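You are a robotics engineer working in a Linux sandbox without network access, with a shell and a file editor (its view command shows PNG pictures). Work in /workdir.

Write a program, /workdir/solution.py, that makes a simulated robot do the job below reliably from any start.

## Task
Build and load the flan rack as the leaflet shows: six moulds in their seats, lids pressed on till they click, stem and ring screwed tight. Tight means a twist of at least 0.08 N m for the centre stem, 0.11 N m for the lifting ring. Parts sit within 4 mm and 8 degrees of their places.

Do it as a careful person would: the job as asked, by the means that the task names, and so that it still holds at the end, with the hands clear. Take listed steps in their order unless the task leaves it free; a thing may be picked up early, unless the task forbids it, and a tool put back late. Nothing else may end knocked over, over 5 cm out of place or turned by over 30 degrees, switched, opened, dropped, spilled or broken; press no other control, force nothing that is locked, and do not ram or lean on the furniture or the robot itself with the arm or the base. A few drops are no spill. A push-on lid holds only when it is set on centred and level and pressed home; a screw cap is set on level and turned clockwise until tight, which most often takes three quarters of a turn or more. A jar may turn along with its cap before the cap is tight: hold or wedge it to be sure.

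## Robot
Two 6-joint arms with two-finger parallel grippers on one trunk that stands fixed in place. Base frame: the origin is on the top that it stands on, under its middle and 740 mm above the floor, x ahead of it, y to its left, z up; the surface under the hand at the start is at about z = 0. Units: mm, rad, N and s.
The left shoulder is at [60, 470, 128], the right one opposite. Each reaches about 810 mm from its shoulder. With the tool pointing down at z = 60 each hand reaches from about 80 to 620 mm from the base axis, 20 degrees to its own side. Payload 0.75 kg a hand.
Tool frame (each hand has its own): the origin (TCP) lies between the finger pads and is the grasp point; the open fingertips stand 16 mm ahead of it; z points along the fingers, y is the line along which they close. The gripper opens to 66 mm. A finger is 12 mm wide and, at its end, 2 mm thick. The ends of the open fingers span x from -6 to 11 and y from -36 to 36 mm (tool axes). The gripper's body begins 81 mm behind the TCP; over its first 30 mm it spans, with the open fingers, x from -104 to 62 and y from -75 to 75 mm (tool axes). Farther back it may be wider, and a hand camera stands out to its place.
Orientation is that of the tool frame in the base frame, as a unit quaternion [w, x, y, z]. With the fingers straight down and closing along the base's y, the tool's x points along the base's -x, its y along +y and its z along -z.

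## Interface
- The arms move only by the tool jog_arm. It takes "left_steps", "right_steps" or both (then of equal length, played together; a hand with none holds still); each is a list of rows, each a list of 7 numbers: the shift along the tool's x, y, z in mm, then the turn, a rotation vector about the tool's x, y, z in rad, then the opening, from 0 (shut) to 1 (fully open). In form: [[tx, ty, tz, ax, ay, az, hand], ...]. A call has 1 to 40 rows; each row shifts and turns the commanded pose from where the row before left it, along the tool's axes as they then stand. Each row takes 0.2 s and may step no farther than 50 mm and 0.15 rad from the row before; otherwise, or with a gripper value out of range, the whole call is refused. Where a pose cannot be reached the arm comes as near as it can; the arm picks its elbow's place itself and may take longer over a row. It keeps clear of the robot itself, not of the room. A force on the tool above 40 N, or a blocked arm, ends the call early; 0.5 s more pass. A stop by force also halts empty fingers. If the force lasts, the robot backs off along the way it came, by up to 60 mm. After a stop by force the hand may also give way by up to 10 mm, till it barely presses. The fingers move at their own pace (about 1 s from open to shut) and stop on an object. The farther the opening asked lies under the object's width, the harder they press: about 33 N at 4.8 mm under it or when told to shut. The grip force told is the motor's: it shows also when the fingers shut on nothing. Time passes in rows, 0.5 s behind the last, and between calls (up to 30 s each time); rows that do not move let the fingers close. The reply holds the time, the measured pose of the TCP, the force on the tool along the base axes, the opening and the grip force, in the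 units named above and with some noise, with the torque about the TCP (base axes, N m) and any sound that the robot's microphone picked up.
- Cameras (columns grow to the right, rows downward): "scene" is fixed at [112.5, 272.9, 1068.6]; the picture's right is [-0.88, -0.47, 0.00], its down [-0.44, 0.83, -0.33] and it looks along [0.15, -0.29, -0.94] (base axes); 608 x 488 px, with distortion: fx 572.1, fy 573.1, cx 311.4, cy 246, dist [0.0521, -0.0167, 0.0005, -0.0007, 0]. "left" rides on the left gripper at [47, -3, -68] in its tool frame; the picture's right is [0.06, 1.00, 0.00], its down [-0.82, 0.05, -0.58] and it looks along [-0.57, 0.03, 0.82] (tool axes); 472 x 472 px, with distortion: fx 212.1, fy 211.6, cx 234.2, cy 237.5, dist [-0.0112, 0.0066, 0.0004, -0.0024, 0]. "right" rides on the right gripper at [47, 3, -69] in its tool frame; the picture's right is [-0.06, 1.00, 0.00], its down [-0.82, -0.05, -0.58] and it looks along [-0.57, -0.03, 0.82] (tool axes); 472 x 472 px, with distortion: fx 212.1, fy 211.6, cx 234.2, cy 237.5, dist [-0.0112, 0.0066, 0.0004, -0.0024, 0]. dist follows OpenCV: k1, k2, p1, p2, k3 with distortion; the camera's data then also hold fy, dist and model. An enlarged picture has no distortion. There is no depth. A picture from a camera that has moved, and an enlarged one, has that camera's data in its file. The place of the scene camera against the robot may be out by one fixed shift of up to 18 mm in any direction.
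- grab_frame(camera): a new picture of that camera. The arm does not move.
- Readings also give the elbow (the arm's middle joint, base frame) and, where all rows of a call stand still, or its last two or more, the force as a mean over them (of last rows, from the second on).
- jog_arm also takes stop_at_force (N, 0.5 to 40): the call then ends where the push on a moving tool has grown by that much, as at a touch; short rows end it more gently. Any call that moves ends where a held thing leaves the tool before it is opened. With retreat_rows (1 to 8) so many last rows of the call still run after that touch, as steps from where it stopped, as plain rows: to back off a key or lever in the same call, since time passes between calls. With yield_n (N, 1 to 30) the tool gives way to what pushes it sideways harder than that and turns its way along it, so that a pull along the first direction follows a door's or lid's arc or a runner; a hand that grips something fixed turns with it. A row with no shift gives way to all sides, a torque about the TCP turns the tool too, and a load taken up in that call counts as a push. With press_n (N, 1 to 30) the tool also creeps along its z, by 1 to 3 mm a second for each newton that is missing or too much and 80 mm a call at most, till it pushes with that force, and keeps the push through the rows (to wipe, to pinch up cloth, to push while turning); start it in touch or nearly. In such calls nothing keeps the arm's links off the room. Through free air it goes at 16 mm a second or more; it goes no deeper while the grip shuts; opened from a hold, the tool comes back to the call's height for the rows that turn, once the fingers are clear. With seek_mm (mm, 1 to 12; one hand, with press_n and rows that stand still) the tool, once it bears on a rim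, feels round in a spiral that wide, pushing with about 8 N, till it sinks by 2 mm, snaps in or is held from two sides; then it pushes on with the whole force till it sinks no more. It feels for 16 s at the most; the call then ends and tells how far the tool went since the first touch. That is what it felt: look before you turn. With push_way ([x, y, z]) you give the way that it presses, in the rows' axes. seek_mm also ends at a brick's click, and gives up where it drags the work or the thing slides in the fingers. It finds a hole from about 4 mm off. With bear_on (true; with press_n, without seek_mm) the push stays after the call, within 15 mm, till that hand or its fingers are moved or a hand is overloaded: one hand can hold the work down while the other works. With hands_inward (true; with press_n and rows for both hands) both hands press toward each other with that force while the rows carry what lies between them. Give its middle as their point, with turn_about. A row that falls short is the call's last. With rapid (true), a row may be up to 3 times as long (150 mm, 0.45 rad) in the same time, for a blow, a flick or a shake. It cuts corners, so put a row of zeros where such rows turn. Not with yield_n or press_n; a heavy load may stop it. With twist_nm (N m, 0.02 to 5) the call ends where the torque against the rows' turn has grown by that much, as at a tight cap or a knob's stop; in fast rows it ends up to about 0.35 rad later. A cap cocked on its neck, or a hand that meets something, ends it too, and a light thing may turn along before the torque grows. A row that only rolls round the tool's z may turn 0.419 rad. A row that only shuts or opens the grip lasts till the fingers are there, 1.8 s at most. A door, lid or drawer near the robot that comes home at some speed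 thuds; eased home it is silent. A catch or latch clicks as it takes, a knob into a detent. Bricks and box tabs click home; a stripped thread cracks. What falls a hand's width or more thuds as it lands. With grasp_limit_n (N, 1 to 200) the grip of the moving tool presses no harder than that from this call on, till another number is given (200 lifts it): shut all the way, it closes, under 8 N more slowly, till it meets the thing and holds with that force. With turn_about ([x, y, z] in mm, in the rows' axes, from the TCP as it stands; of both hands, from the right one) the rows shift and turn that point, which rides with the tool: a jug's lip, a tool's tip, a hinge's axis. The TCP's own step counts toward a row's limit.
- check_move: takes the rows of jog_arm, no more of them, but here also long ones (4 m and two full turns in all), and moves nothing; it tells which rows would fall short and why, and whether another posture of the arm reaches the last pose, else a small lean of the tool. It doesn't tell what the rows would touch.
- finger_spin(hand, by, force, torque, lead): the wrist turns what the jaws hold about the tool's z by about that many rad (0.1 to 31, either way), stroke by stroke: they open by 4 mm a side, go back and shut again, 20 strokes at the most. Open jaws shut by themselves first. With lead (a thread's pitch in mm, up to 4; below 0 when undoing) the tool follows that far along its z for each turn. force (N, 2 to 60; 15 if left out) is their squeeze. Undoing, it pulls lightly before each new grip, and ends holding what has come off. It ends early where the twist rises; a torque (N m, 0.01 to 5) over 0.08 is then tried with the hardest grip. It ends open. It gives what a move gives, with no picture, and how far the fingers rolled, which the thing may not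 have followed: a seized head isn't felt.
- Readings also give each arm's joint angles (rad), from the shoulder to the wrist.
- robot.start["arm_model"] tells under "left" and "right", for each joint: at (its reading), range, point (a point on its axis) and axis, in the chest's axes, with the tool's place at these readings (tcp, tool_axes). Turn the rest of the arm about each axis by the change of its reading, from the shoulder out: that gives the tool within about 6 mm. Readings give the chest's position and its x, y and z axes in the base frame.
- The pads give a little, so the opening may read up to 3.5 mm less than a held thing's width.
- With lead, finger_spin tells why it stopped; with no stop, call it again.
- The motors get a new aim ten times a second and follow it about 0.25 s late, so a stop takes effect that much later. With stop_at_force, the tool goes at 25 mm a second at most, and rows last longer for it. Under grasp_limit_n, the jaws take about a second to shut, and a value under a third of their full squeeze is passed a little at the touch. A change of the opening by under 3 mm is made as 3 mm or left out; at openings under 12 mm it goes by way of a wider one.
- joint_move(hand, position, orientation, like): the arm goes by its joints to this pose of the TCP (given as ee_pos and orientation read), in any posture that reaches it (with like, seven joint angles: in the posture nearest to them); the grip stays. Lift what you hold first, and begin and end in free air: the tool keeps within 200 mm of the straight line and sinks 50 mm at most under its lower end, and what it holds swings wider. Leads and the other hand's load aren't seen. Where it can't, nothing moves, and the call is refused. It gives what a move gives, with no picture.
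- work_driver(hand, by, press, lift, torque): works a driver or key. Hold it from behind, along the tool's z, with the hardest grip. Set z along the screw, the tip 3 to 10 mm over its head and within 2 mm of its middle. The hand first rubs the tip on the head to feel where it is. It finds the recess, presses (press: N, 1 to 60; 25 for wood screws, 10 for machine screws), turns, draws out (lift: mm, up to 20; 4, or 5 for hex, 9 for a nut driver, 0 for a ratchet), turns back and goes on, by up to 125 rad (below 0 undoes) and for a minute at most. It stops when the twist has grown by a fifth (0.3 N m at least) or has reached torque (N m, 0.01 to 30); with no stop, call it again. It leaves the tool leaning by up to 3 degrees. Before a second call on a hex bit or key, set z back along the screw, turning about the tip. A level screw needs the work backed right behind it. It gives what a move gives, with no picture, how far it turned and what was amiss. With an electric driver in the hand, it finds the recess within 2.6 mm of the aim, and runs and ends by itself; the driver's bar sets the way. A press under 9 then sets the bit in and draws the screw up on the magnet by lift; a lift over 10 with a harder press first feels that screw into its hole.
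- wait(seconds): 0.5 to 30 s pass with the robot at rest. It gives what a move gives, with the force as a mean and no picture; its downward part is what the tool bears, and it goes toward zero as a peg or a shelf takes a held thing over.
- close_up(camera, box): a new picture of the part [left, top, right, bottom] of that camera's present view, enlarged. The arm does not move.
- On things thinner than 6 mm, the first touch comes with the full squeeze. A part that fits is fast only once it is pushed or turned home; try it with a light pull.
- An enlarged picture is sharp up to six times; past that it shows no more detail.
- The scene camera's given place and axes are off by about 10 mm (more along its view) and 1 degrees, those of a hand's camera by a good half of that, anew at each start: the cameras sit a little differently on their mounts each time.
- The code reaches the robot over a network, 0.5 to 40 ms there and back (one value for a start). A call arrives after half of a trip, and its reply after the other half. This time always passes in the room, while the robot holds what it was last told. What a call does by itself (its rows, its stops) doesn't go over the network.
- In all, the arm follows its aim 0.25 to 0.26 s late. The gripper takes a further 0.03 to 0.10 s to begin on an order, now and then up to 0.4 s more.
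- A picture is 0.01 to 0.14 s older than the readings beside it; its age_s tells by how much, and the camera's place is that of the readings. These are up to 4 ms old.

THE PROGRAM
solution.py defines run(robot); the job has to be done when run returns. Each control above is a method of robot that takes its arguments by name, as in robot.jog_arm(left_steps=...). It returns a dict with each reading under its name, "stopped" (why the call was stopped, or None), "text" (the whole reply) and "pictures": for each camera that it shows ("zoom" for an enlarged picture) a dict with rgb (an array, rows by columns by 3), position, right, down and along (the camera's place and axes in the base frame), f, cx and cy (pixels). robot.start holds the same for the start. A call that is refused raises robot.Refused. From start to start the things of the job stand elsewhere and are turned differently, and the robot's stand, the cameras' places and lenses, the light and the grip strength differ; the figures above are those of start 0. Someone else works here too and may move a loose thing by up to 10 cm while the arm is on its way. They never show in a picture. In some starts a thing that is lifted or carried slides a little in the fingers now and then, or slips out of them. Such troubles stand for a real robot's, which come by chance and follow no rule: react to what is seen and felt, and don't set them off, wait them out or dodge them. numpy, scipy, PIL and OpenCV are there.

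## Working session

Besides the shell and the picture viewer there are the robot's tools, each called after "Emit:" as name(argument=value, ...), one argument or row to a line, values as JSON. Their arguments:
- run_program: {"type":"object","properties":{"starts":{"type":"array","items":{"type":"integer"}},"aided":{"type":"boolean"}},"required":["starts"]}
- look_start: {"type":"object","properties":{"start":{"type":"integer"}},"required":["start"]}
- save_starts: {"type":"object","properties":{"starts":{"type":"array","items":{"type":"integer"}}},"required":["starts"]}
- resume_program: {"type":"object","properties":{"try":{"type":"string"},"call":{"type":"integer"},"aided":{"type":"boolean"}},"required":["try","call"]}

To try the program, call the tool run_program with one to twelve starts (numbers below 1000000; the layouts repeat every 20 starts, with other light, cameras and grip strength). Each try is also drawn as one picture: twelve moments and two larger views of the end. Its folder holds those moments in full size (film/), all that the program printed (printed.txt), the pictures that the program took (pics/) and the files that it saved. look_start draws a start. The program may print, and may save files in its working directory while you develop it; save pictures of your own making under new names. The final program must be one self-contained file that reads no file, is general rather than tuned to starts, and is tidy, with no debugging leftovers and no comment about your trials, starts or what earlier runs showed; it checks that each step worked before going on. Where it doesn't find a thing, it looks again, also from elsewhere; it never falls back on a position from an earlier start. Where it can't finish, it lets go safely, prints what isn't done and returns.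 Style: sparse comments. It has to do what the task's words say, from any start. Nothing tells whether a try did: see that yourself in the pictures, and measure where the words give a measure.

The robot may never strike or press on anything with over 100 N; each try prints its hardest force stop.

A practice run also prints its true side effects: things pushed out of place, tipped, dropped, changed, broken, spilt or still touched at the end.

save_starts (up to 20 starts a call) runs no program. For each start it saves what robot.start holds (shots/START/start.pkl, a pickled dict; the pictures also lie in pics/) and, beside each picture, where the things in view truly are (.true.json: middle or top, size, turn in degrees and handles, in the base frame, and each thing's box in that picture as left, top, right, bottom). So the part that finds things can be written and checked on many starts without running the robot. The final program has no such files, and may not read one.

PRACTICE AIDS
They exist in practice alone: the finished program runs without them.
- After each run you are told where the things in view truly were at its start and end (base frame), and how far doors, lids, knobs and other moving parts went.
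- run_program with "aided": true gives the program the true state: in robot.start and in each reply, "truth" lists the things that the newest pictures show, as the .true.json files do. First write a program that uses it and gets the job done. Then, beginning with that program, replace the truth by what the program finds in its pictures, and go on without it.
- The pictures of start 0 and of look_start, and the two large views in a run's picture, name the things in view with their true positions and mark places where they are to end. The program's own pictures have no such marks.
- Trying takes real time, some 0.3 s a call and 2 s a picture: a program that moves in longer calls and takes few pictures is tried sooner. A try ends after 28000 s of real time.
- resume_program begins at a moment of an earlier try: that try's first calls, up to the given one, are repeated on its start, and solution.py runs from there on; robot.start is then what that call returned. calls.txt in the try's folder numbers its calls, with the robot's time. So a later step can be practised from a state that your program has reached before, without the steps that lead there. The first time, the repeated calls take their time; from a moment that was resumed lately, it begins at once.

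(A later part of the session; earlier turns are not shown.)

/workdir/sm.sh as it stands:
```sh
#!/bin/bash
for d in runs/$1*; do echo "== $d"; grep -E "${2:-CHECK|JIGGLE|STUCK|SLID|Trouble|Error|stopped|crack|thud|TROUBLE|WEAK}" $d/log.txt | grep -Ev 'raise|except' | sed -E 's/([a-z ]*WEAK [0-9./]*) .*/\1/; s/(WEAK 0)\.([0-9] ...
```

```bash
cd /workdir; ./sm.sh 024 | sed -E 's/STUCK ([a-z]*) \[[^ ]* [^ ]* ([^ ]*)\]/STUCK \1 \2/g; s/ SLID[^;]*moved/ SLID/g; s/; the commanded pose[^;]*//g; s/TROUBLE Trouble/T/g' | cut -c1-2600
```

```text
== runs/024_start0
 88 <prepare>121; 107 <centre>149; 176 twist; 186 twist; 192 <stem>323; 261 <moulds>444; 347 <lids>588; 418 T('the pillar is not in its place'); 448 <pillars>742; 468 STUCK upper rack [1.3 0.9 57.4]; 475 STUCK upper rack [0.9 1.1 57.4]; 478 held upper rack SLID [1.0 -0.1 -0.5] [0.6 2.4 6.0] open 20.7; 498 <upper>826; 525 <sleeve>864; 551 ring WEAK 0,26/145; 563 ring WEAK 0,31/129; 576 ring WEAK 0,27/135; 586 ring WEAK 0,28/131; 596 ring WEAK 0,29/132; 606 ring WEAK 0,31/131; 617 ring WEAK 0,29/132; 627 ring WEAK 0,28/131; 632 twist; 638 ring WEAK 0,28/127; 643 twist; 650 <ring>1094; 716 <moulds2>1199; 804 <lids2>1331;
== runs/024_start1
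 90 <prepare>123; 109 <centre>152; 180 twist; 190 twist; 196 <stem>331; 264 <moulds>455; 297 STUCK lid 2.3; 300 held lid SLID [3.2 0.2 -0.8] [-1.2 10.6 -3.6] open 12.6; 310 STUCK lid 5.1; 319 STUCK lid 4.6; 331 STUCK lid 4.0; 335 footed rack WEAK 0,16/245; 335 T('the rack is not where it was'); 339 footed rack WEAK 0,20/353; 385 STUCK lid 4.7; 404 STUCK lid 2.8; 407 held lid SLID [1.4 -0.2 -1.0] [0.3 5.3 -4.6] open 12.6; 416 STUCK lid 5.0; 426 STUCK lid 5.2; 472 <lids>761; 531 T("the left arm can't get there"); 535 T("the left arm can't get there"); 555 T("the left arm can't get there"); 576 T("the left arm can't get there"); 598 T("the left arm can't get there"); 620 T("the left arm can't get there");core.Trouble: the left arm can't get there;
== runs/024_start10
 39 mould WEAK 0,20/442; 41 mould WEAK 0,20/431; 92 <prepare>126; 111 <centre>154; 176 twist; 185 twist; 191 <stem>315; 256 <moulds>433; 327 STUCK lid 5.5; 330 held lid SLID [0.3 0.5 4.1] [-1.4 1.4 2.8] open 12.7; 348 <lids>564; 365 STUCK pillar 18.7; 368 held pillar SLID [6.9 -0.9 -1.5] [1.4 6.9 9.2] open 12.7; 376 STUCK pillar 3.8; 379 held pillar SLID [5.8 0.5 -1.7] [1.6 5.8 12.0] open 12.5; 380 footed rack WEAK 0,33/468; 386 STUCK pillar 3.7; 389 held pillar SLID [5.0 0.5 -2.1] [3.3 5.8 13.3] open 12.5; 392 STUCK pillar 15.5; 395 held pillar SLID [4.5 -0.7 -2.2] [4.6 4.4 10.3] open 12.5; 398 STUCK pillar 15.5; 401 held pillar SLID [1.7 0.1 -0.7] [5.6 2.7 12.3] open 12.5; 402 footed rack WEAK 0,33/680; 410 T('the pillar is not in its place'); 425 held pillar SLID [-0.1 -0.0 -1.8] [-0.1 -1.6 -15.3] open 12.7; 432 STUCK pillar 18.3; 438 STUCK pillar 18.1; 441 held pillar SLID [1.2 -0.3 -0.4] [0.1 1.1 7.0] open 12.7; 442 footed rack WEAK 0,33/396; 445 STUCK pillar 18.3; 452 STUCK pillar 17.6; 455 held pillar SLID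 [2.5 0.1 -0.6] [0.5 3.1 13.5] open 12.7; 458 STUCK pillar 18.0; 461 held pillar SLID [4.9 0.8 -1.4] [0.5 5.8 11.1] open 12.7; 462 footed rack WEAK 0,30/447; 466 STUCK pillar 4.5; 468 T("the pillar doesn't go into its place"); 480 footed rack WEAK 0,31/822; 482 pillar WEAK 0,29/164; 484 pillar WEAK 0,31/162; 487 T('the fingers missed the pillar'); 492 footed rack WEAK 0,30/829; 494 pillar WEAK 0,21/168; 494 TROUBLE Lost('the pillar is not where it was'); 499 footed rack WEAK 0,32/810; 517 pillar WEAK 0,28/170; 519 pillar WEAK 0,32/171;core.Trouble: the left arm can't get there;
== runs/024_start13
 88 <prepare>122; 108 <centre>152; 183 twist; 193 twist; 199 <stem>346; 264 <moulds>465; 315 STUCK lid 3.8; 318 held lid SLID [2.0 0.2 -0.5] [-0.4 6.9 4.4] open 12.6; 323 STUCK lid 5.3; 337 STUCK lid 6.5; 346 STUCK lid 5.9; 366 stopped in row 3 (right hand): the force on the tool passed its limit at 42 N (the readings are from after the stop; 366 STUCK lid 2.0; 369 held lid SLID [1.8 -0.3 0.8] [-0.5 9.5 -5.6] open 12.6; 392 STUCK lid 0.8; 394 T("the lid doesn't go into its place"); 398 footed rack WEAK 0,07/202; 403 held lid SLID [2.2 0.0 2.6] [-1.3 18.8 -0.6] open 12.6; 406 held lid SLID [0.8 0.9 -1.7] [-0.7 -3.2 4.1] open 12.4; 414 STUCK lid 6.1; 417 held lid SLID [-6.2 -0.3 -0.5] [5.7 -17.9 8.8] open 12.4; 463 <lids>770; 531 <pillars>880; 559 JIGGLE 9.4; 560 JIGGLE 9.6; 561 JIGGLE 9.5; 562 JIGGLE 9.7; 563 JIGGLE 9.3; 564 JIGGLE 9.2; 565 STUCK upper rack [0.7 -1.0 9.0]; 568 held upper rack SLID [0.1 0.0 -0.9] [-0.1 0.7 -6.0] open 20.7; 589 <upper>979; 616 <sleeve>1018; 732 twist; 745 twist; 752 <ring>1263; 819 <moulds2>1374; 912 <lids2>1515;
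== runs/024_start18
 85 <prepare>110; 104 <centre>139; 173 twist; 183 twist; 189 <stem>312; 259 <moulds>439; 262 lid WEAK 0,07/241; 262 TROUBLE Lost('the lid is not where it was'); 341 STUCK lid 0.1; 344 held lid SLID [3.7 -0.2 -2.5] [0.7 11.2 2.2] open 12.6; 352 STUCK lid 4.3; 393 <lids>623; 460 T('the pillar is not in its place'); 475 held pillar WEAK ; 480 held pillar WEAK ; 485 STUCK pillar 13.2; 488 held pillar SLID [5.0 -0.2 -0.5] [-0.8 6.5 -5.9] open 12.6; 493 STUCK pillar 12.6; 496 held pillar SLID [4.3 0.2 -1.7] [-1.5 4.8 -4.3] open 12.6; 506 <pillars>787; 518 stopped in row 12 (right hand): the held thing left the tool; 518 T('the right arm was stopped: stopped in row 12 (right hand): the held thing left the tool; the comma; 551 stopped in row 6 (right hand): the held thing left the tool; 551 T('the right arm was stopped: stopped in row 6 (right hand): the held thing left the tool; the comman; 587 held upper rack SLID [0.2 0.3 6.0] [-1.0 0.3 -0.0] open 20.8; 598 STUCK upper rack [-0.2 -0.1 56.7]; 611 STUCK upper rack [0.8 -0.9 55.5]; 614 held upper rack SLID [2.4 0.1 -2.1] [-0.3 5.9 0.1] open 20.8; 621 STUCK upper rack [-0.3 1.2 64.0]; 624 held upper rack SLID [2.1 -0.4 6.4] [1.0 2.8 0.1] open 20.8; 642 T('the upper rack is not in its place'); 647 footed rack WEAK 0,00/0; 648 footed rack WEAK 0,00/0; 650 footed rack WEAK 0,00/0; 651 footed rack WEAK 0,00/0; 653 footed rack WEAK 0,00/0; 654 footed rack WEAK 0,00/0;core.Trouble: the upper rack is not in its place;core.Trouble: the rack is not to be seen;
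== runs/024_start7
 90 <prepare>120; 110 <centre>150; 136 stem WEAK 0,33/164; 182 twist; 193 twist; 199 <stem>334; 263 <moulds>449; 304 footed rack WEAK 0,32/234; 343 <lids>572; 364 STUCK pillar 4.9; 400 STUCK pillar 3.5; 411 STUCK pillar 4.2; 419 STUCK pillar 18.1; 428 STUCK pillar 4.0; 435 STUCK pillar 17.7; 438 held pillar SLID [-2.8 0.0 -0.4] [0.4 -3.0 -11.4] open 12.6; 445 STUCK pillar 4.4; 447 T("the pillar doesn't go into its place"); 463 STUCK pillar 3.7; 499 <pillars>788; 530 <upper>839; 557 <sleeve>878; 568 held ring WEAK ; 571 held ring WEAK ; 584 ring WEAK 0,30/144; 595 ring WEAK 0,30/126; 606 ring WEAK 0,29/129; 617 ring WEAK 0,30/133; 627 ring WEAK 0,29/134; 637 ring WEAK 0,30/131; 648 ring WEAK 0,28/128; 658 ring WEAK 0,30/130; 668 ring WEAK 0,28/128; 672 twist; 678 ring WEAK 0,21/115; 685 twist; 692 <ring>1119; 760 <moulds2>1234; 812 STUCK lid 4.6; 815 held lid SLID [0.7 0.0 -0.3] [-1.7 2.3 -6.6] open 12.6; 834 STUCK lid 2.5; 837 held lid SLID [2.9 0.4 -1.6] [-3.2 11.5 -5.1] open 12.6; 846 STUCK lid 13.2; 849 held lid SLID [0.3 -0.2 0.2] [-3.1 1.9 -6.5] open 12.6; 858 stopped in row 5 (right hand): the force on the tool passed its limit at 40 N (the readings are from after the stop; 858 STUCK lid 14.6; 862 upper rack WEAK 0,32/133; 870 STUCK lid 12.4; 874 upper rack WEAK 0,28/128; 882 STUCK lid 11.8; 884 T("the lid doesn't go into its place"); 891 upper rack WEAK 0,27/109; 893 held lid SLID [0.6 0.0 -0.4] [-2.7 2.5 -4.1] open 12.4; 903 STUCK lid 6.6; 906 held lid WEAK SLID [-0.2 -0.1 -0.6] [9.1 -3.7 14.8] open 12.4; 907 upper rack WEAK 0,11/150; 907 T('the rack is not where it was'); 919 upper rack WEAK 0,07/545; 922 mould WEAK 0,32/203; 947 STUCK lid 3.9; 950 held lid SLID [0.8 -0.2 -0.4] [-1.8 3.1 -11.6] open 12.6; 951 upper rack WEAK 0,32/192; 958 STUCK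 lid 5.0; 969 STUCK lid 5.7; 978 STUCK lid 5.2; 981 held lid SLID [0.3 0.0 -0.1] [-1.2 1.3 -4.3] open 12.6; 987 STUCK lid 10.1; 993 STUCK lid 10.5; 995 T("the lid doesn't go into its place");1026 STUCK lid 4.1;1029 held lid SLID [1.1 -0.1 -0.5] [-2.8 4.7 -12.2] open 12.2;1030 upper rack WEAK 0,30/181;1035 STUCK lid 7.5;1044 STUCK lid 9.4;1054 STUCK lid 4.1;1057 held lid SLID [1.0 -0.1 -0.6] [-2.6 4.1 -8.3] open 12.4;1066 stopped in row 5 (right hand): the force on the tool passed its limit at 40 N (the readings are from after the stop;1066 STUCK lid 16.2;1078 stopped in row 3 (right hand): the force on the tool passed its limit at 40 N (the readings are from after the stop;1078 STUCK lid 15.4;1080 T("the lid doesn't go into its place");1150 upper rack WEAK 0,31/667;1151 <lids2>1871;
```

```bash
cd /workdir; ls; wc -l src/*.py; cat src/j_hands.py
```

```text
__pycache__
build.sh
core.py
dev.py
harness.py
kin0.py
lg.sh
lib0.py
mont.py
ov.py
pics
runs
shots
sm.sh
solution.py
src
start0
tmp
vis0.py
viz.py
  106 src/a_base.py
  126 src/b_shape.py
   54 src/c_parts.py
  156 src/d_see.py
  161 src/e_find.py
  107 src/f_chain.py
  176 src/g_arm.py
  149 src/h_cell.py
  162 src/i_eyes.py
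  250 src/j_hands.py
  199 src/k_job.py
 1646 total


# ---------------------------------------------------------------- picking and placing

ON_AXIS = np.array([0.5, 0, 10])  # where the fingers take a part that the wrist is to turn
YAWS = np.arange(0, 360, 15) * DEG
ROLL_END = 2.8
# For each part: the heights over its seat at which it first meets its guide and at which the fit gets close,
# and how far off it may be there.
ENTRIES = {STEM: (8, 8, 0.8), MOULD: (5, 5, 1.3), LID: (4.5, 4.5, 0.6), PILLAR: (14, 14, 0.8),
           UPPER: (70, 60, 0.7), SLEEVE: (46, 36, 0.7), RING: (8, 8, 0.7)}


class Worker(Watcher):
    def grasp_pose(self, thing, yaw, lean, pad=PAD):
        R = pointing(0, lean)
        return thing.pose @ level(UP * GRIPS[thing.shape][0], yaw) @ Pose(-R @ pad, R)

    def holds_on(self, thing, leans):
        """The ways (yaw, lean) to take a thing as it stands or lies."""
        if thing.pose.tilt < 45 * DEG:
            return list(itertools.product(YAWS, np.array(leans) * DEG))
        flat = bearing(thing.pose.R.T @ UP)
        leans = np.arange(62 if thing.shape is RING else 50, 85, 4) * DEG
        ways = itertools.product((flat, flat + np.pi), np.r_[leans, -leans])
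        return [way for way in ways if self.grasp_pose(thing, *way).axis[2] < -np.cos(38 * DEG)]

    def pick(self, arm, thing, leans=(0, 10, 20, 30)):
        """Takes a thing, after a close look at it, and lifts it a little."""
        height, _, opening = GRIPS[thing.shape]
        room = self.gauge(arm, opening, ignore=[thing], floor=-30)

        def cost(way):
            poses = [self.grasp_pose(thing, *way) + rise * UP for rise in (0, 20, 45)]
            return effort(arm, *poses[::2]) + 30 * abs(way[1]) + 8 * (way[1] < 0) + crowding(min(map(room, poses)))

        way = min(self.holds_on(thing, leans), key=cost)
        arm.grip = opening
        self.travel(arm, self.grasp_pose(thing, *way) + 45 * UP)
        tip = tipping(thing, 0.08)
        for rise, slack in ((24, 5), (0, 2)):
            if not self.refit(thing, arm.look(thing.cloud), [slack, slack, 2, tip, tip, 0.05]):
                raise Lost(thing)
            goal = self.grasp_pose(thing, *way)
            arm.lower(goal + rise * UP, learn=1 if rise else 0.7)
        self.shut_on(arm, thing, goal)
        arm.held, thing.home = thing, thing.pose
        thing.hand_to(arm)
        # The fingers centre the part and square it to their faces.
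        centre = thing.local(UP * height) * [1, 0, 1]
        R = swing(thing.local.axis, unit(thing.local.axis * [1, 0, 1])) @ thing.local.R
        thing.local = Pose(centre - R[:, 2] * height, R)
        arm.lift(34 * UP)
        self.check_held(arm)

    def shut_on(self, arm, thing, goal):
        for _ in range(3):
            if (np.abs(goal.inv(arm.pose(PAD)) - PAD) < [1.2, 1.5, 2]).all():
                break
            arm.lower(goal)
        arm.set_grip(0)
        if not self.holds(arm, thing):
            arm.set_grip(GRIPS[thing.shape][2])
            raise Trouble(f"the fingers missed the {thing.shape.name}")

    def set_down(self, arm, pose):
        """Sets the held part down loose."""
        thing = arm.held
        goal = pose @ thing.local.inv
        self.travel(arm, goal + 36 * UP)
        arm.lower(goal + 18 * UP, learn=1)
        arm.lower(goal + 3 * UP)
        self.sink(arm, lambda: thing.pose.p[2] - pose.p[2] + 3)
        self.release(arm, None)
        arm.lift(60 * UP, speed=15)

    def place(self, arm, support, seat):
        """Sets the held part on a seat of the support."""
        thing = arm.held
        first, close, slack = ENTRIES[thing.shape]
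        room = self.gauge(arm, GRIPS[thing.shape][2], floor=0, load=False)

        def tool(height):
            return support.pose @ seat @ level(height * UP, yaw) @ thing.local.inv

        def offset():
            return (support.pose @ seat).inv(thing.pose.p)

        def look():
            self.check_held(arm)
            if thing.shape is not UPPER:
                self.check_rack(arm.look(self.tier.cloud))

        if norm(offset()[:2]) < 4 and offset()[2] < close and self.push_home(arm, support, seat):
            return
        # On the upper tier a part comes in from the side, past the ring.
        outward = (support.pose(seat.p) - self.base.pose.p) * [0.3, 0.3, 0] * bool(self.upper) * (thing.shape in (MOULD, LID))
        costs = {}
        for yaw in YAWS[::8] if thing.shape is UPPER else YAWS:
            poses = [tool(0), tool(close + 20), tool(first + 36) + outward]
            costs[yaw] = effort(arm, *poses) + crowding(min(map(room, poses)))
        yaw = min(costs, key=costs.get)
        log("yaw", yaw / DEG, costs[yaw])
        self.travel(arm, tool(first + 32) + outward)
        look()
        arm.lower(tool(first + 18) + outward, 1, outward)
        # The camera is least sure along its line of sight, so later tries feel that way first.
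        sight = unit((thing.pose.p - arm.eye(arm.pose).pose.p) * [1, 1, 0]) * (2 * slack + 0.4)
        for bias in (0 * sight, 0 * sight, -sight, sight, np.cross(UP, sight), np.cross(sight, UP)):
            look()
            for attempt in range(7):
                arm.lower(tool(close + 4) + bias, free=outward)
                x, y, height = offset() - bias @ support.pose.R
                if np.hypot(x, y) < slack + 0.1 * attempt and close + 1 < height < close + 7:
                    break
            log("offset", attempt, np.array([x, y, height]), bias)
            if self.push_home(arm, support, seat):
                return
            log("STUCK", thing.shape.name, offset())
            arm.relax()
            arm.lift((first + 18 - offset()[2]) * UP)
        raise Trouble(f"the {thing.shape.name} doesn't go into its place")

    def sink(self, arm, height, near=3.2):
        """Lowers the held part till its height is gone; False if it sticks on the way."""
        idle = 0
        while height() > 1.2 and idle < (14 if height() > 20 else 8 if height() > near else 2):
            before = height()
            step = np.clip(before, 3, 10)
            arm.shift(-step * UP, speed=2.5)
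            idle = idle + step if before - height() < 0.3 * step else 0
            log("sink", round(before, 1), round(height(), 1))
        return height() < near

    def push_home(self, arm, support, seat):
        thing = arm.held

        def height():
            return (support.pose @ seat).inv(thing.pose.p)[2]

        if thing.shape is LID:
            return self.sink(arm, lambda: height() - 1, 2.8) and self.snap(arm)
        if thing.shape is not UPPER:
            return self.sink(arm, height)
        if not self.sink(arm, lambda: height() - 13):
            return False
        arm.shift(0 * UP, turn=wrap(support.pose.yaw - thing.pose.yaw, TURN / 3))
        # If the upper rack lands on the pillars' pins, it is turned to and fro till they find their holes.
        home = self.sink(arm, height)
        for turn in np.array([2.5, -5, 7.5, -10, 12.5, -15]) * DEG:
            if not home:
                log("JIGGLE", height())
                arm.shift(0 * UP, turn=turn)
                home = height() < 7 and self.sink(arm, height)
        return home

    def snap(self, arm):
        """Pushes down, a little harder each time, till it clicks."""
        for _ in range(14):
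            reply = arm.shift(-3 * UP, speed=1.5)
            if any(word in reply["text"] for word in ("snap", "click")):
                return True
            if reply["stopped"] or reply[arm.side + "_ft_force"][2] > 35:
                break
        return False

    def release(self, arm, carrier):
        thing = arm.held
        arm.relax()
        thing.hand_to(carrier)
        arm.held = None
        arm.set_grip(GRIPS[thing.shape][2])

    def leave(self, arm, support, seat):
        """Lets go, backs off and sees that the part sits in its place."""
        thing = arm.held
        self.release(arm, support)
        thing.local = seat @ level(0 * UP, thing.local.yaw)
        arm.lift(30 * unit(UP - arm.pose.axis))
        view = arm.look(np.vstack([self.tier.cloud, thing.cloud]))
        if thing.shape is not UPPER:
            self.sees_rack(view)
        seen = self.refit(thing, view, [1.2, 1.2, 4, 0.03, 0.03, 0.04])
        x, y, z = thing.local.p - seat.p
        log("seated", thing.shape.name, thing.local.p - seat.p, thing.local.tilt / DEG)
        if not seen or np.hypot(x, y) > 3 or z > 3.5 or thing.local.tilt > 4 * DEG:
            thing.hand_to(None)
            raise Trouble(f"the {thing.shape.name} is not in its place")
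        if thing.shape is MOULD:
            self.centre_mould(thing, view)
        return thing

    def centre_mould(self, mould, view):
        """Measures where, within the play of its seat, a mould stands."""
        mould.local = level([*mould.local.p[:2], DECK[mould.carrier.shape]], mould.local.yaw)
        self.refit(mould, view, [1.2, 1.2, 0.1, 0.002, 0.002, 0.01])

    def regrip(self, arm, thing):
        """Takes a screwed part anew, with the wrist wound back."""
        arm.grip = GRIPS[thing.shape][2]
        options = [(arm.chain.reach(self.grasp_pose(thing, yaw, 0, ON_AXIS)), yaw)
                   for yaw in (YAWS[::12] if thing.shape is RING else YAWS)]
        yaw = min((q[5], yaw) for q, yaw in options if q is not None and q[5] > -ROLL_END)[1]
        above = self.grasp_pose(thing, yaw, 0, ON_AXIS) + 18 * UP
        if apart(arm.pose.p, above.p) < 8 and arm.pose.axis[2] < -0.995:
            arm.lift((above.p - arm.pose.p)[2] * UP)
            arm.roll(arm.chain.reach(above, margin=0)[5] - arm.aim[5], 0.35)
        else:
            self.travel(arm, above + 40 * UP)
            arm.go(above)
        view = arm.look()
        self.check_rack(view)
        if not self.refit(thing, view, [0.5, 0.5, 2, 0.01, 0.01, 0.1], 0.14):
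            raise Trouble(f"the {thing.shape.name} is not in its place")
        log("screwed", thing.local.p)
        goal = self.grasp_pose(thing, yaw, 0, ON_AXIS)
        arm.lower(goal)
        self.shut_on(arm, thing, goal)
        arm.shift(-4 * UP)

    def find_loop(self, arm, ring):
        """Sees how the ring is turned, since the fingers may have slipped on it."""
        view = self.shade(arm.look(ring.cloud), ring)
        ring.pose = max((ring.pose @ level(0 * UP, yaw) for yaw in np.arange(-90, 90, 5) * DEG),
                        key=lambda pose: quick_score(RING, pose, view))

    def screw(self, arm, thing, twist, home):
        """Turns a part clockwise, stroke by stroke, till it is down at its home height and takes that twist."""
        stops = 0
        for _ in range(24):
            self.regrip(arm, thing)
            start = arm.q[5]
            if stops:
                stopped = arm.roll(0.9, 0.03, twist_nm=twist + 0.01)["stopped"]
            else:
                stopped = arm.roll(ROLL_END - arm.aim[5], 0.16, twist_nm=0.06)["stopped"]
            stops = stops + 1 if stopped else 0
            if stops > 1:
                # A stop lets the wrist spring back, so the last pull has none: the fingers slip before it can strip.
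                arm.roll(0.4, 0.04)
                log("PULL", arm.robot.wait(seconds=0.5)[arm.side + "_wrist_torque"], (arm.aim - arm.q)[5])
            thing.local = thing.local @ level(0 * UP, start - arm.q[5])
            arm.relax()
            arm.set_grip(GRIPS[thing.shape][2])
            if thing.shape is RING:
                self.find_loop(arm, thing)
            if stops > (1 if thing.local.p[2] < home + 2 else 3):
                arm.lift(60 * UP)
                return
        raise Trouble(f"the {thing.shape.name} doesn't get tight")
```

```bash
cd /workdir; cat src/k_job.py; cat src/g_arm.py
```

```text
# ---------------------------------------------------------------- the job

CALIBRATION_VIEWS = ((0, -10, 0, 270), (-70, -10, 15, 230), (-70, -10, -15, 260), (0, 15, 0, 220), (0, -10, 20, 240),
                     (70, -10, 15, 260), (70, -10, -15, 230), (0, -25, 0, 220), (0, -10, -20, 240), (0, 0, 0, 190))


class Job(Worker):
    def __init__(self, robot):
        super().__init__()
        self.robot = robot
        self.left, self.right = Arm(robot, "left"), Arm(robot, "right")

    def other(self, arm):
        return self.right if arm is self.left else self.left

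    def park(self, arm):
        spot = Pose([240, np.sign(arm.chain.shoulder[1]) * 340, 215], pointing(0))
        if norm(arm.pose.p - spot.p) > 30:
            self.travel(arm, spot)

    def use(self, arm):
        self.park(self.other(arm))
        return arm

    def sight_base(self, arm):
        for x, y in ((240, 90), (330, 60), (220, -30), (150, 60), (330, 190)):
            arm.go(within_reach(arm, Pose([x, y * np.sign(arm.chain.shoulder[1]), 230], pointing(0))))
            for fit in find_racks(arm.look(), BASE):
                return fit.pose.p * [1, 1, 0]
        raise Trouble("the footed rack is not to be seen")

    def calibrate(self, arm):
        """Looks at the footed rack from all sides to learn how far the arm's readings are off."""
        centre = self.base.pose.p if self.base else self.sight_base(arm)
        for _ in range(4):
            arm.chain.errors[:] = 0
            out, sightings, views = bearing(centre - arm.chain.shoulder), [], []
            for yaw, lean, side, distance in CALIBRATION_VIEWS:
                for tilt in np.arange(0, 55, 5) * DEG:
                    turn = Pose(centre, rot(np.cross(heading(out), UP) * tilt) @ rot(heading(out) * side * DEG))
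                    goal = turn @ arm.viewpoint(0 * UP, out + yaw * DEG, lean * DEG, distance)
                    goal.p[2] = max(goal.p[2], 190)
                    if arm.chain.reach(goal) is not None:
                        arm.go(goal)
                        views.append(arm.look())
                        for fit in find_racks(views[-1], BASE)[:1]:
                            sightings.append((arm.q, views[-1].pose.inv @ fit.pose))
                        break
            if len(sightings) >= 8:
                for view in views:
                    view.pose, view.blockers = arm.chain.told_mount, []
                fingers = fit_shape(Fingers(arm.opening), Pose(), views[::2], [5, 5, 5, 0.01, 0.01, 0.015], (24, 12, 6, 3, 2))
                fingers = arm.chain.told_mount.inv @ fingers.pose
                rack, fitting = arm.chain.calibrate(sightings, fingers)
                if self.base and apart(rack.p, self.base.pose.p) < 35:
                    rack, fitting = arm.chain.calibrate(sightings, fingers, self.base.pose)
                if fitting.sum() >= 8 and fitting[-2:].any():
                    self.things = [thing for thing in self.things if thing is not self.base]
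                    self.base = Thing(BASE, rack)
                    self.things.append(self.base)
                    return
            centre = self.sight_base(arm)
        raise Trouble(f"the {arm.side} arm's camera and readings don't agree")

    def prepare(self):
        for arm in (self.left, self.right):
            self.calibrate(self.use(arm))
            self.survey(arm)
        self.fence()

    def persist(self, arm, step, *args):
        """Does a step, and after trouble takes stock and does it again."""
        for failures in range(1, 7):
            try:
                return step(self.use(arm), *args)
            except (Trouble, ValueError) as trouble:
                log("TROUBLE", repr(trouble))
                if failures == 6:
                    raise
                print(f"{trouble}: looking again")
                self.recover(arm, trouble, failures)

    def back_off(self, arm):
        """Rises clear, with empty fingers open; gives the part that has left them, if one has."""
        thing = arm.held
        arm.relax()
        if thing and not self.holds(arm, thing):
            self.things.remove(thing)
            arm.held = None
        if not arm.held:
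            arm.set_grip(max(arm.grip, min(arm.opening + 20, FULL_OPENING)))
        arm.lift(np.clip(230 - arm.pose.p[2], 0, 70) * UP)
        return thing if thing and not arm.held else None

    def recover(self, arm, trouble, failures):
        dropped = self.back_off(arm)
        if arm.held and arm.held.shape is not STEM and (arm.held.shape in DECK or failures > 1):
            self.set_down(arm, arm.held.home)
        if dropped is self.base:
            dropped.carrier, dropped.local = None, level([*dropped.pose.p[:2], 0], dropped.pose.yaw)
            self.things.append(dropped)
        view = self.find_rack(arm)
        for mould in self.things:
            if mould.shape is MOULD and mould.carrier is self.tier and not self.carried(mould):
                self.centre_mould(mould, view)
        if (dropped or getattr(trouble, "thing", None) or self.base) is not self.base:
            self.survey(arm, fallen=bool(dropped))

    def centre_base(self, arm):
        """Carries the footed rack to where both arms reach all over it."""
        base = self.base
        cloud = np.vstack([thing.cloud for thing in self.things if thing is not base])

        def cost(spot):
            gap = norm(cloud[:, :2] - spot[:2], axis=1).min() - BASE.radius
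            return apart(spot, (215, 0)) + abs(spot[1]) + 4 * max(30 - gap, 0)

        spot = min((np.array([x, y, 0.0]) for x in range(175, 270, 10) for y in range(-40, 41, 10)), key=cost)
        self.pick(arm, base, leans=(0, 10, 20))
        self.set_down(arm, level(spot, base.pose.yaw - wrap(base.pose.yaw - np.pi / 3, TURN / 3)))
        self.check_rack(arm.look())

    def install(self, arm, shape, support, seat):
        """Fetches a part and leaves it on its seat."""
        if not arm.held:
            if shape is UPPER:
                self.find_rack(arm)
            thing = min(self.loose(shape), key=lambda thing: apart(thing.pose.p, support.pose(seat)))
            leaned = shape is MOULD or (shape is LID and self.upper)
            self.pick(arm, thing, (12, 20, 30) if leaned else (0, 10, 20, 30))
        self.place(arm, support, Pose(seat))
        return self.leave(arm, support, Pose(seat))

    def fit(self, shape, support, seat):
        arm = self.left if shape in STOCK["left"] else self.right
        return self.persist(arm, self.install, shape, support, seat)

    def fit_base(self):
        self.persist(min((self.left, self.right), key=lambda arm: apart(arm.chain.shoulder, self.base.pose.p)),
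                     self.centre_base)

    def fit_stem(self):
        self.persist(self.right, self.screw, self.fit(STEM, self.base, 20 * UP), 0.08, 16)

    def fit_moulds(self):
        for seat in SEATS:
            self.fit(MOULD, self.tier, seat + DECK[self.tier.shape] * UP)

    def fit_lids(self):
        for mould in self.carried(self.tier):
            if mould.shape is MOULD:
                self.fit(LID, mould, 35.5 * UP)

    def fit_pillars(self):
        for peg in PEGS:
            self.fit(PILLAR, self.base, peg + 16 * UP)

    def fit_upper(self):
        self.upper = self.fit(UPPER, self.base, 84 * UP)

    def fit_sleeve(self):
        self.fit(SLEEVE, self.upper, 24 * UP)

    def fit_ring(self):
        self.persist(self.right, self.screw, self.fit(RING, self.upper, 62 * UP), 0.11, 58)

    def steps(self):
        return [("finding the parts", self.prepare), ("setting out the footed rack", self.fit_base),
                ("the centre stem", self.fit_stem), ("the lower moulds", self.fit_moulds),
                ("the lower lids", self.fit_lids), ("the pillars", self.fit_pillars),
                ("the upper rack", self.fit_upper), ("the sleeve", self.fit_sleeve), ("the lifting ring", self.fit_ring),
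                ("the upper moulds", self.fit_moulds), ("the upper lids", self.fit_lids)]

    def finish(self):
        """Puts back whatever is still held and takes both hands clear."""
        for arm in sorted((self.left, self.right), key=lambda arm: abs(arm.pose.p[1])):
            self.back_off(arm)
            if arm.held:
                self.set_down(arm, arm.held.home)
            self.park(arm)


def run(robot):
    job = Job(robot)
    failures = (Trouble, ValueError, robot.Refused)
    steps = job.steps()
    try:
        while steps:
            steps[0][1]()
            steps.pop(0)
        print("The rack is built and loaded.")
    except failures as trouble:
        print(f"Stopped: {trouble}. Not done: {', '.join(name for name, _ in steps)}.")
    try:
        job.finish()
    except failures as trouble:
        print(f"The hands are not parked: {trouble}.")


# ---------------------------------------------------------------- one arm

FULL_OPENING = 66.0
PAD = np.array([2.5, 0, 10])  # where the fingers bear on a part
PLAY = np.array([12, 16, 22, 10, 8, 12]) / 1000  # how far a joint's aim goes back before the joint follows
MOST_TRAIL = np.array([25, 65, 50, 25, 30, 30]) / 1000


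def pointing(yaw, lean=0.0):
    """Fingers down, the camera facing along yaw, and the fingertips swung that way by lean."""
    return rot(UP * yaw) @ rot([0, np.pi - lean, 0])


class Arm:
    def __init__(self, robot, side):
        self.robot, self.side = robot, side
        self.chain = Chain(robot.start, side)
        self.read(robot.start)
        self.aim = self.q.copy()
        self.trail = np.zeros(6)
        self.grip = FULL_OPENING
        self.held = None

    def read(self, reading):
        side = self.side
        self.q = self.chain.refine(reported_pose(reading, side), np.array(reading[side + "_joint angles"])[JOINTS])
        self.opening = reading[side + "_opening"]

    @property
    def pose(self):
        return self.chain.true(self.q)[0]

    def eye(self, pose):
        """The view, without a new picture, that the camera would have from a pose of the tool."""
        view = copy.copy(self.chain.lens)
        view.pose, view.blockers = pose @ self.chain.mount(), [(Fingers(self.opening), pose)]
        return view

    def look(self, points=None):
        """A picture; if points are given, an enlarged one that holds them."""
        if points is None:
            return self.take(self.robot.grab_frame(camera=self.side)["pictures"][self.side])
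        view = self.eye(self.pose)
        pixels = view.project(points).clip(0, view.size - 1)
        least = max(45, 12000 / norm(points.mean(0) - view.pose.p))
        half = min(max(np.ptp(pixels, axis=0).max() / 2 + 14, least), view.size.min() / 2 - 1)
        middle = np.clip((pixels.min(0) + pixels.max(0)) / 2, half, view.size - 1 - half)
        return self.zoom([*(middle - half), *(middle + half)])

    def zoom(self, box):
        return self.take(self.robot.close_up(camera=self.side, box=[int(v) for v in box])["pictures"]["zoom"])

    def take(self, picture):
        view = View(picture)
        self.q = self.chain.refine(view.told @ self.chain.told_mount.inv, self.q)
        view.pose, view.blockers = self.pose @ self.chain.mount(), [(Fingers(self.opening), self.pose)]
        return view

    def viewpoint(self, target, yaw, lean, distance, off=12 * DEG):
        """The tool pose from which the target shows that far off the fingers' direction."""
        R = pointing(yaw, lean)
        return Pose(target - R @ (self.chain.mount().p + distance * np.array([-np.sin(off), 0, np.cos(off)])), R)

    def jog(self, steps, **options):
        grip = float(np.clip(self.grip / FULL_OPENING, 0, 1))
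        reply = self.robot.jog_arm(**{self.side + "_steps": [[*map(float, step), grip] for step in steps]}, **options)
        self.read(reply)
        if reply["stopped"]:
            self.aim = self.q.copy()
        return reply

    def follow(self, aims, **options):
        """Plays joint aims as rows, none of them longer than a row may be."""
        steps, last = [], self.aim
        for aim in aims:
            step = self.chain.told(aim)[0].minus(self.chain.told(last)[0])
            count = int(max(norm(step[:3]) / 46, norm(step[3:]) / 0.135, np.abs(aim - last).max() / 0.25)) + 1
            poses = [self.chain.told(q)[0] for q in np.linspace(last, aim, count + 1)]
            steps += [(a.inv @ b).minus(Pose()) for a, b in zip(poses, poses[1:])]
            last = aim
        self.aim = last
        for first in range(0, len(steps), 40):
            reply = self.jog(steps[first:first + 40], **options)
            if reply["stopped"]:
                break
        return reply

    def line(self, a, b, speed):
        """Joint angles along a straight way of the tool from a to b, eased at both ends, or None."""
        start, end = self.chain.true(a)[0], self.chain.true(b)[0]
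        bend = rotvec(swing(start.axis, end.axis))
        roll = abs(b[5] - a[5] - (b[0] - a[0]))
        count = int(max(norm(end.p - start.p) / speed, np.hypot(norm(bend), roll) / 0.125)) + 2
        ease = np.minimum(np.minimum(np.arange(count), np.arange(count)[::-1]) + 1, 2)
        q, way = a, []
        for s in np.cumsum(ease)[:-1] / ease.sum():
            now = self.chain.true(q)[0]
            goal = Pose(start.p + s * (end.p - start.p), swing(now.axis, rot(s * bend) @ start.axis) @ now.R)
            q = self.chain.solve(goal, q)
            if q is None:
                return None
            q = np.r_[q[:5], a[5] + s * (b[5] - a[5])]
            way.append(q)
        return way + [b]

    def plan(self, goals, speed=35):
        way = [self.q]
        for goal in goals:
            q = self.chain.reach(goal)
            line = None if q is None else self.line(way[-1], q, speed)
            if line is None:
                return None
            way += line
        return way[1:]

    def move(self, way):
        if way is None:
            raise Trouble(f"the {self.side} arm can't get there")
        reply = self.follow(way + way[-1:])
        if reply["stopped"]:
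            raise Trouble(f"the {self.side} arm was stopped: {reply['stopped']}")
        self.aim = self.q + np.clip(self.aim - self.q, -MOST_TRAIL, MOST_TRAIL)

    def go(self, *goals, speed=35):
        self.move(self.plan(goals, speed))

    def lower(self, goal, learn=0.7, free=UP):
        """Comes down onto a pose in the same manner each time, so that friction leaves the same trail to allow for."""
        side = np.cross(UP, heading(bearing(goal.p - self.chain.shoulder)))
        if side @ free < 0:
            side = -side
        q, aims = self.chain.reach(goal, margin=0), []
        for height, swerve in ((22, 5), (22, 5), (18, 2.5), (14, 0), (10, 0), (6, 0), (3, 0), (1.5, 0), (0, 0), (0, 0)):
            q = None if q is None else self.chain.solve(goal + height * UP + swerve * side, q)
            if q is None:
                raise Trouble(f"the {self.side} arm can't get there")
            aims.append(q + self.trail)
        self.follow(aims)
        self.trail += learn * (np.clip(self.aim - self.q, -MOST_TRAIL, MOST_TRAIL) - self.trail)

    def shift(self, move, speed=4, turn=0.0):
        """Shifts the aim in a straight line, and turns it about the upright through the pads."""
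        start, q, aims = self.chain.true(self.aim)[0], self.aim, []
        pivot = Pose(start(PAD))
        for s in np.linspace(0, 1, int(max(norm(move) / speed, abs(turn) / 0.025)) + 2)[1:]:
            q = self.chain.solve(pivot @ level(s * move, s * turn) @ pivot.inv @ start, q)
            if q is None:
                break
            aims.append(q)
        return self.follow(aims or [self.aim])

    def lift(self, move, speed=8):
        """Leaves a contact in a straight line, each joint leading by what its friction will hold back."""
        start, q, aims = self.pose, self.q, []
        for s in np.linspace(0, 1, int(norm(move) / speed) + 2)[1:]:
            q = self.chain.solve(start + s * move, q)
            if q is None or q[2] < 0.25:
                break
            aims.append(q + self.trail + PLAY * np.clip((q - self.q) / 0.006, -1, 1))
        self.move(aims or [self.q])

    def roll(self, angle, step, **options):
        """Turns the last joint alone."""
        count = int(abs(angle) / step) + 1
        self.aim = self.aim + [0, 0, 0, 0, 0, angle]
        return self.jog([[0, 0, 0, 0, 0, angle / count]] * count, **options)

    def relax(self):
        """Takes the push off what the hand bears on."""
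        self.follow([self.q + self.trail])

    def set_grip(self, width):
        self.grip = width
        self.jog([np.zeros(6)])
```

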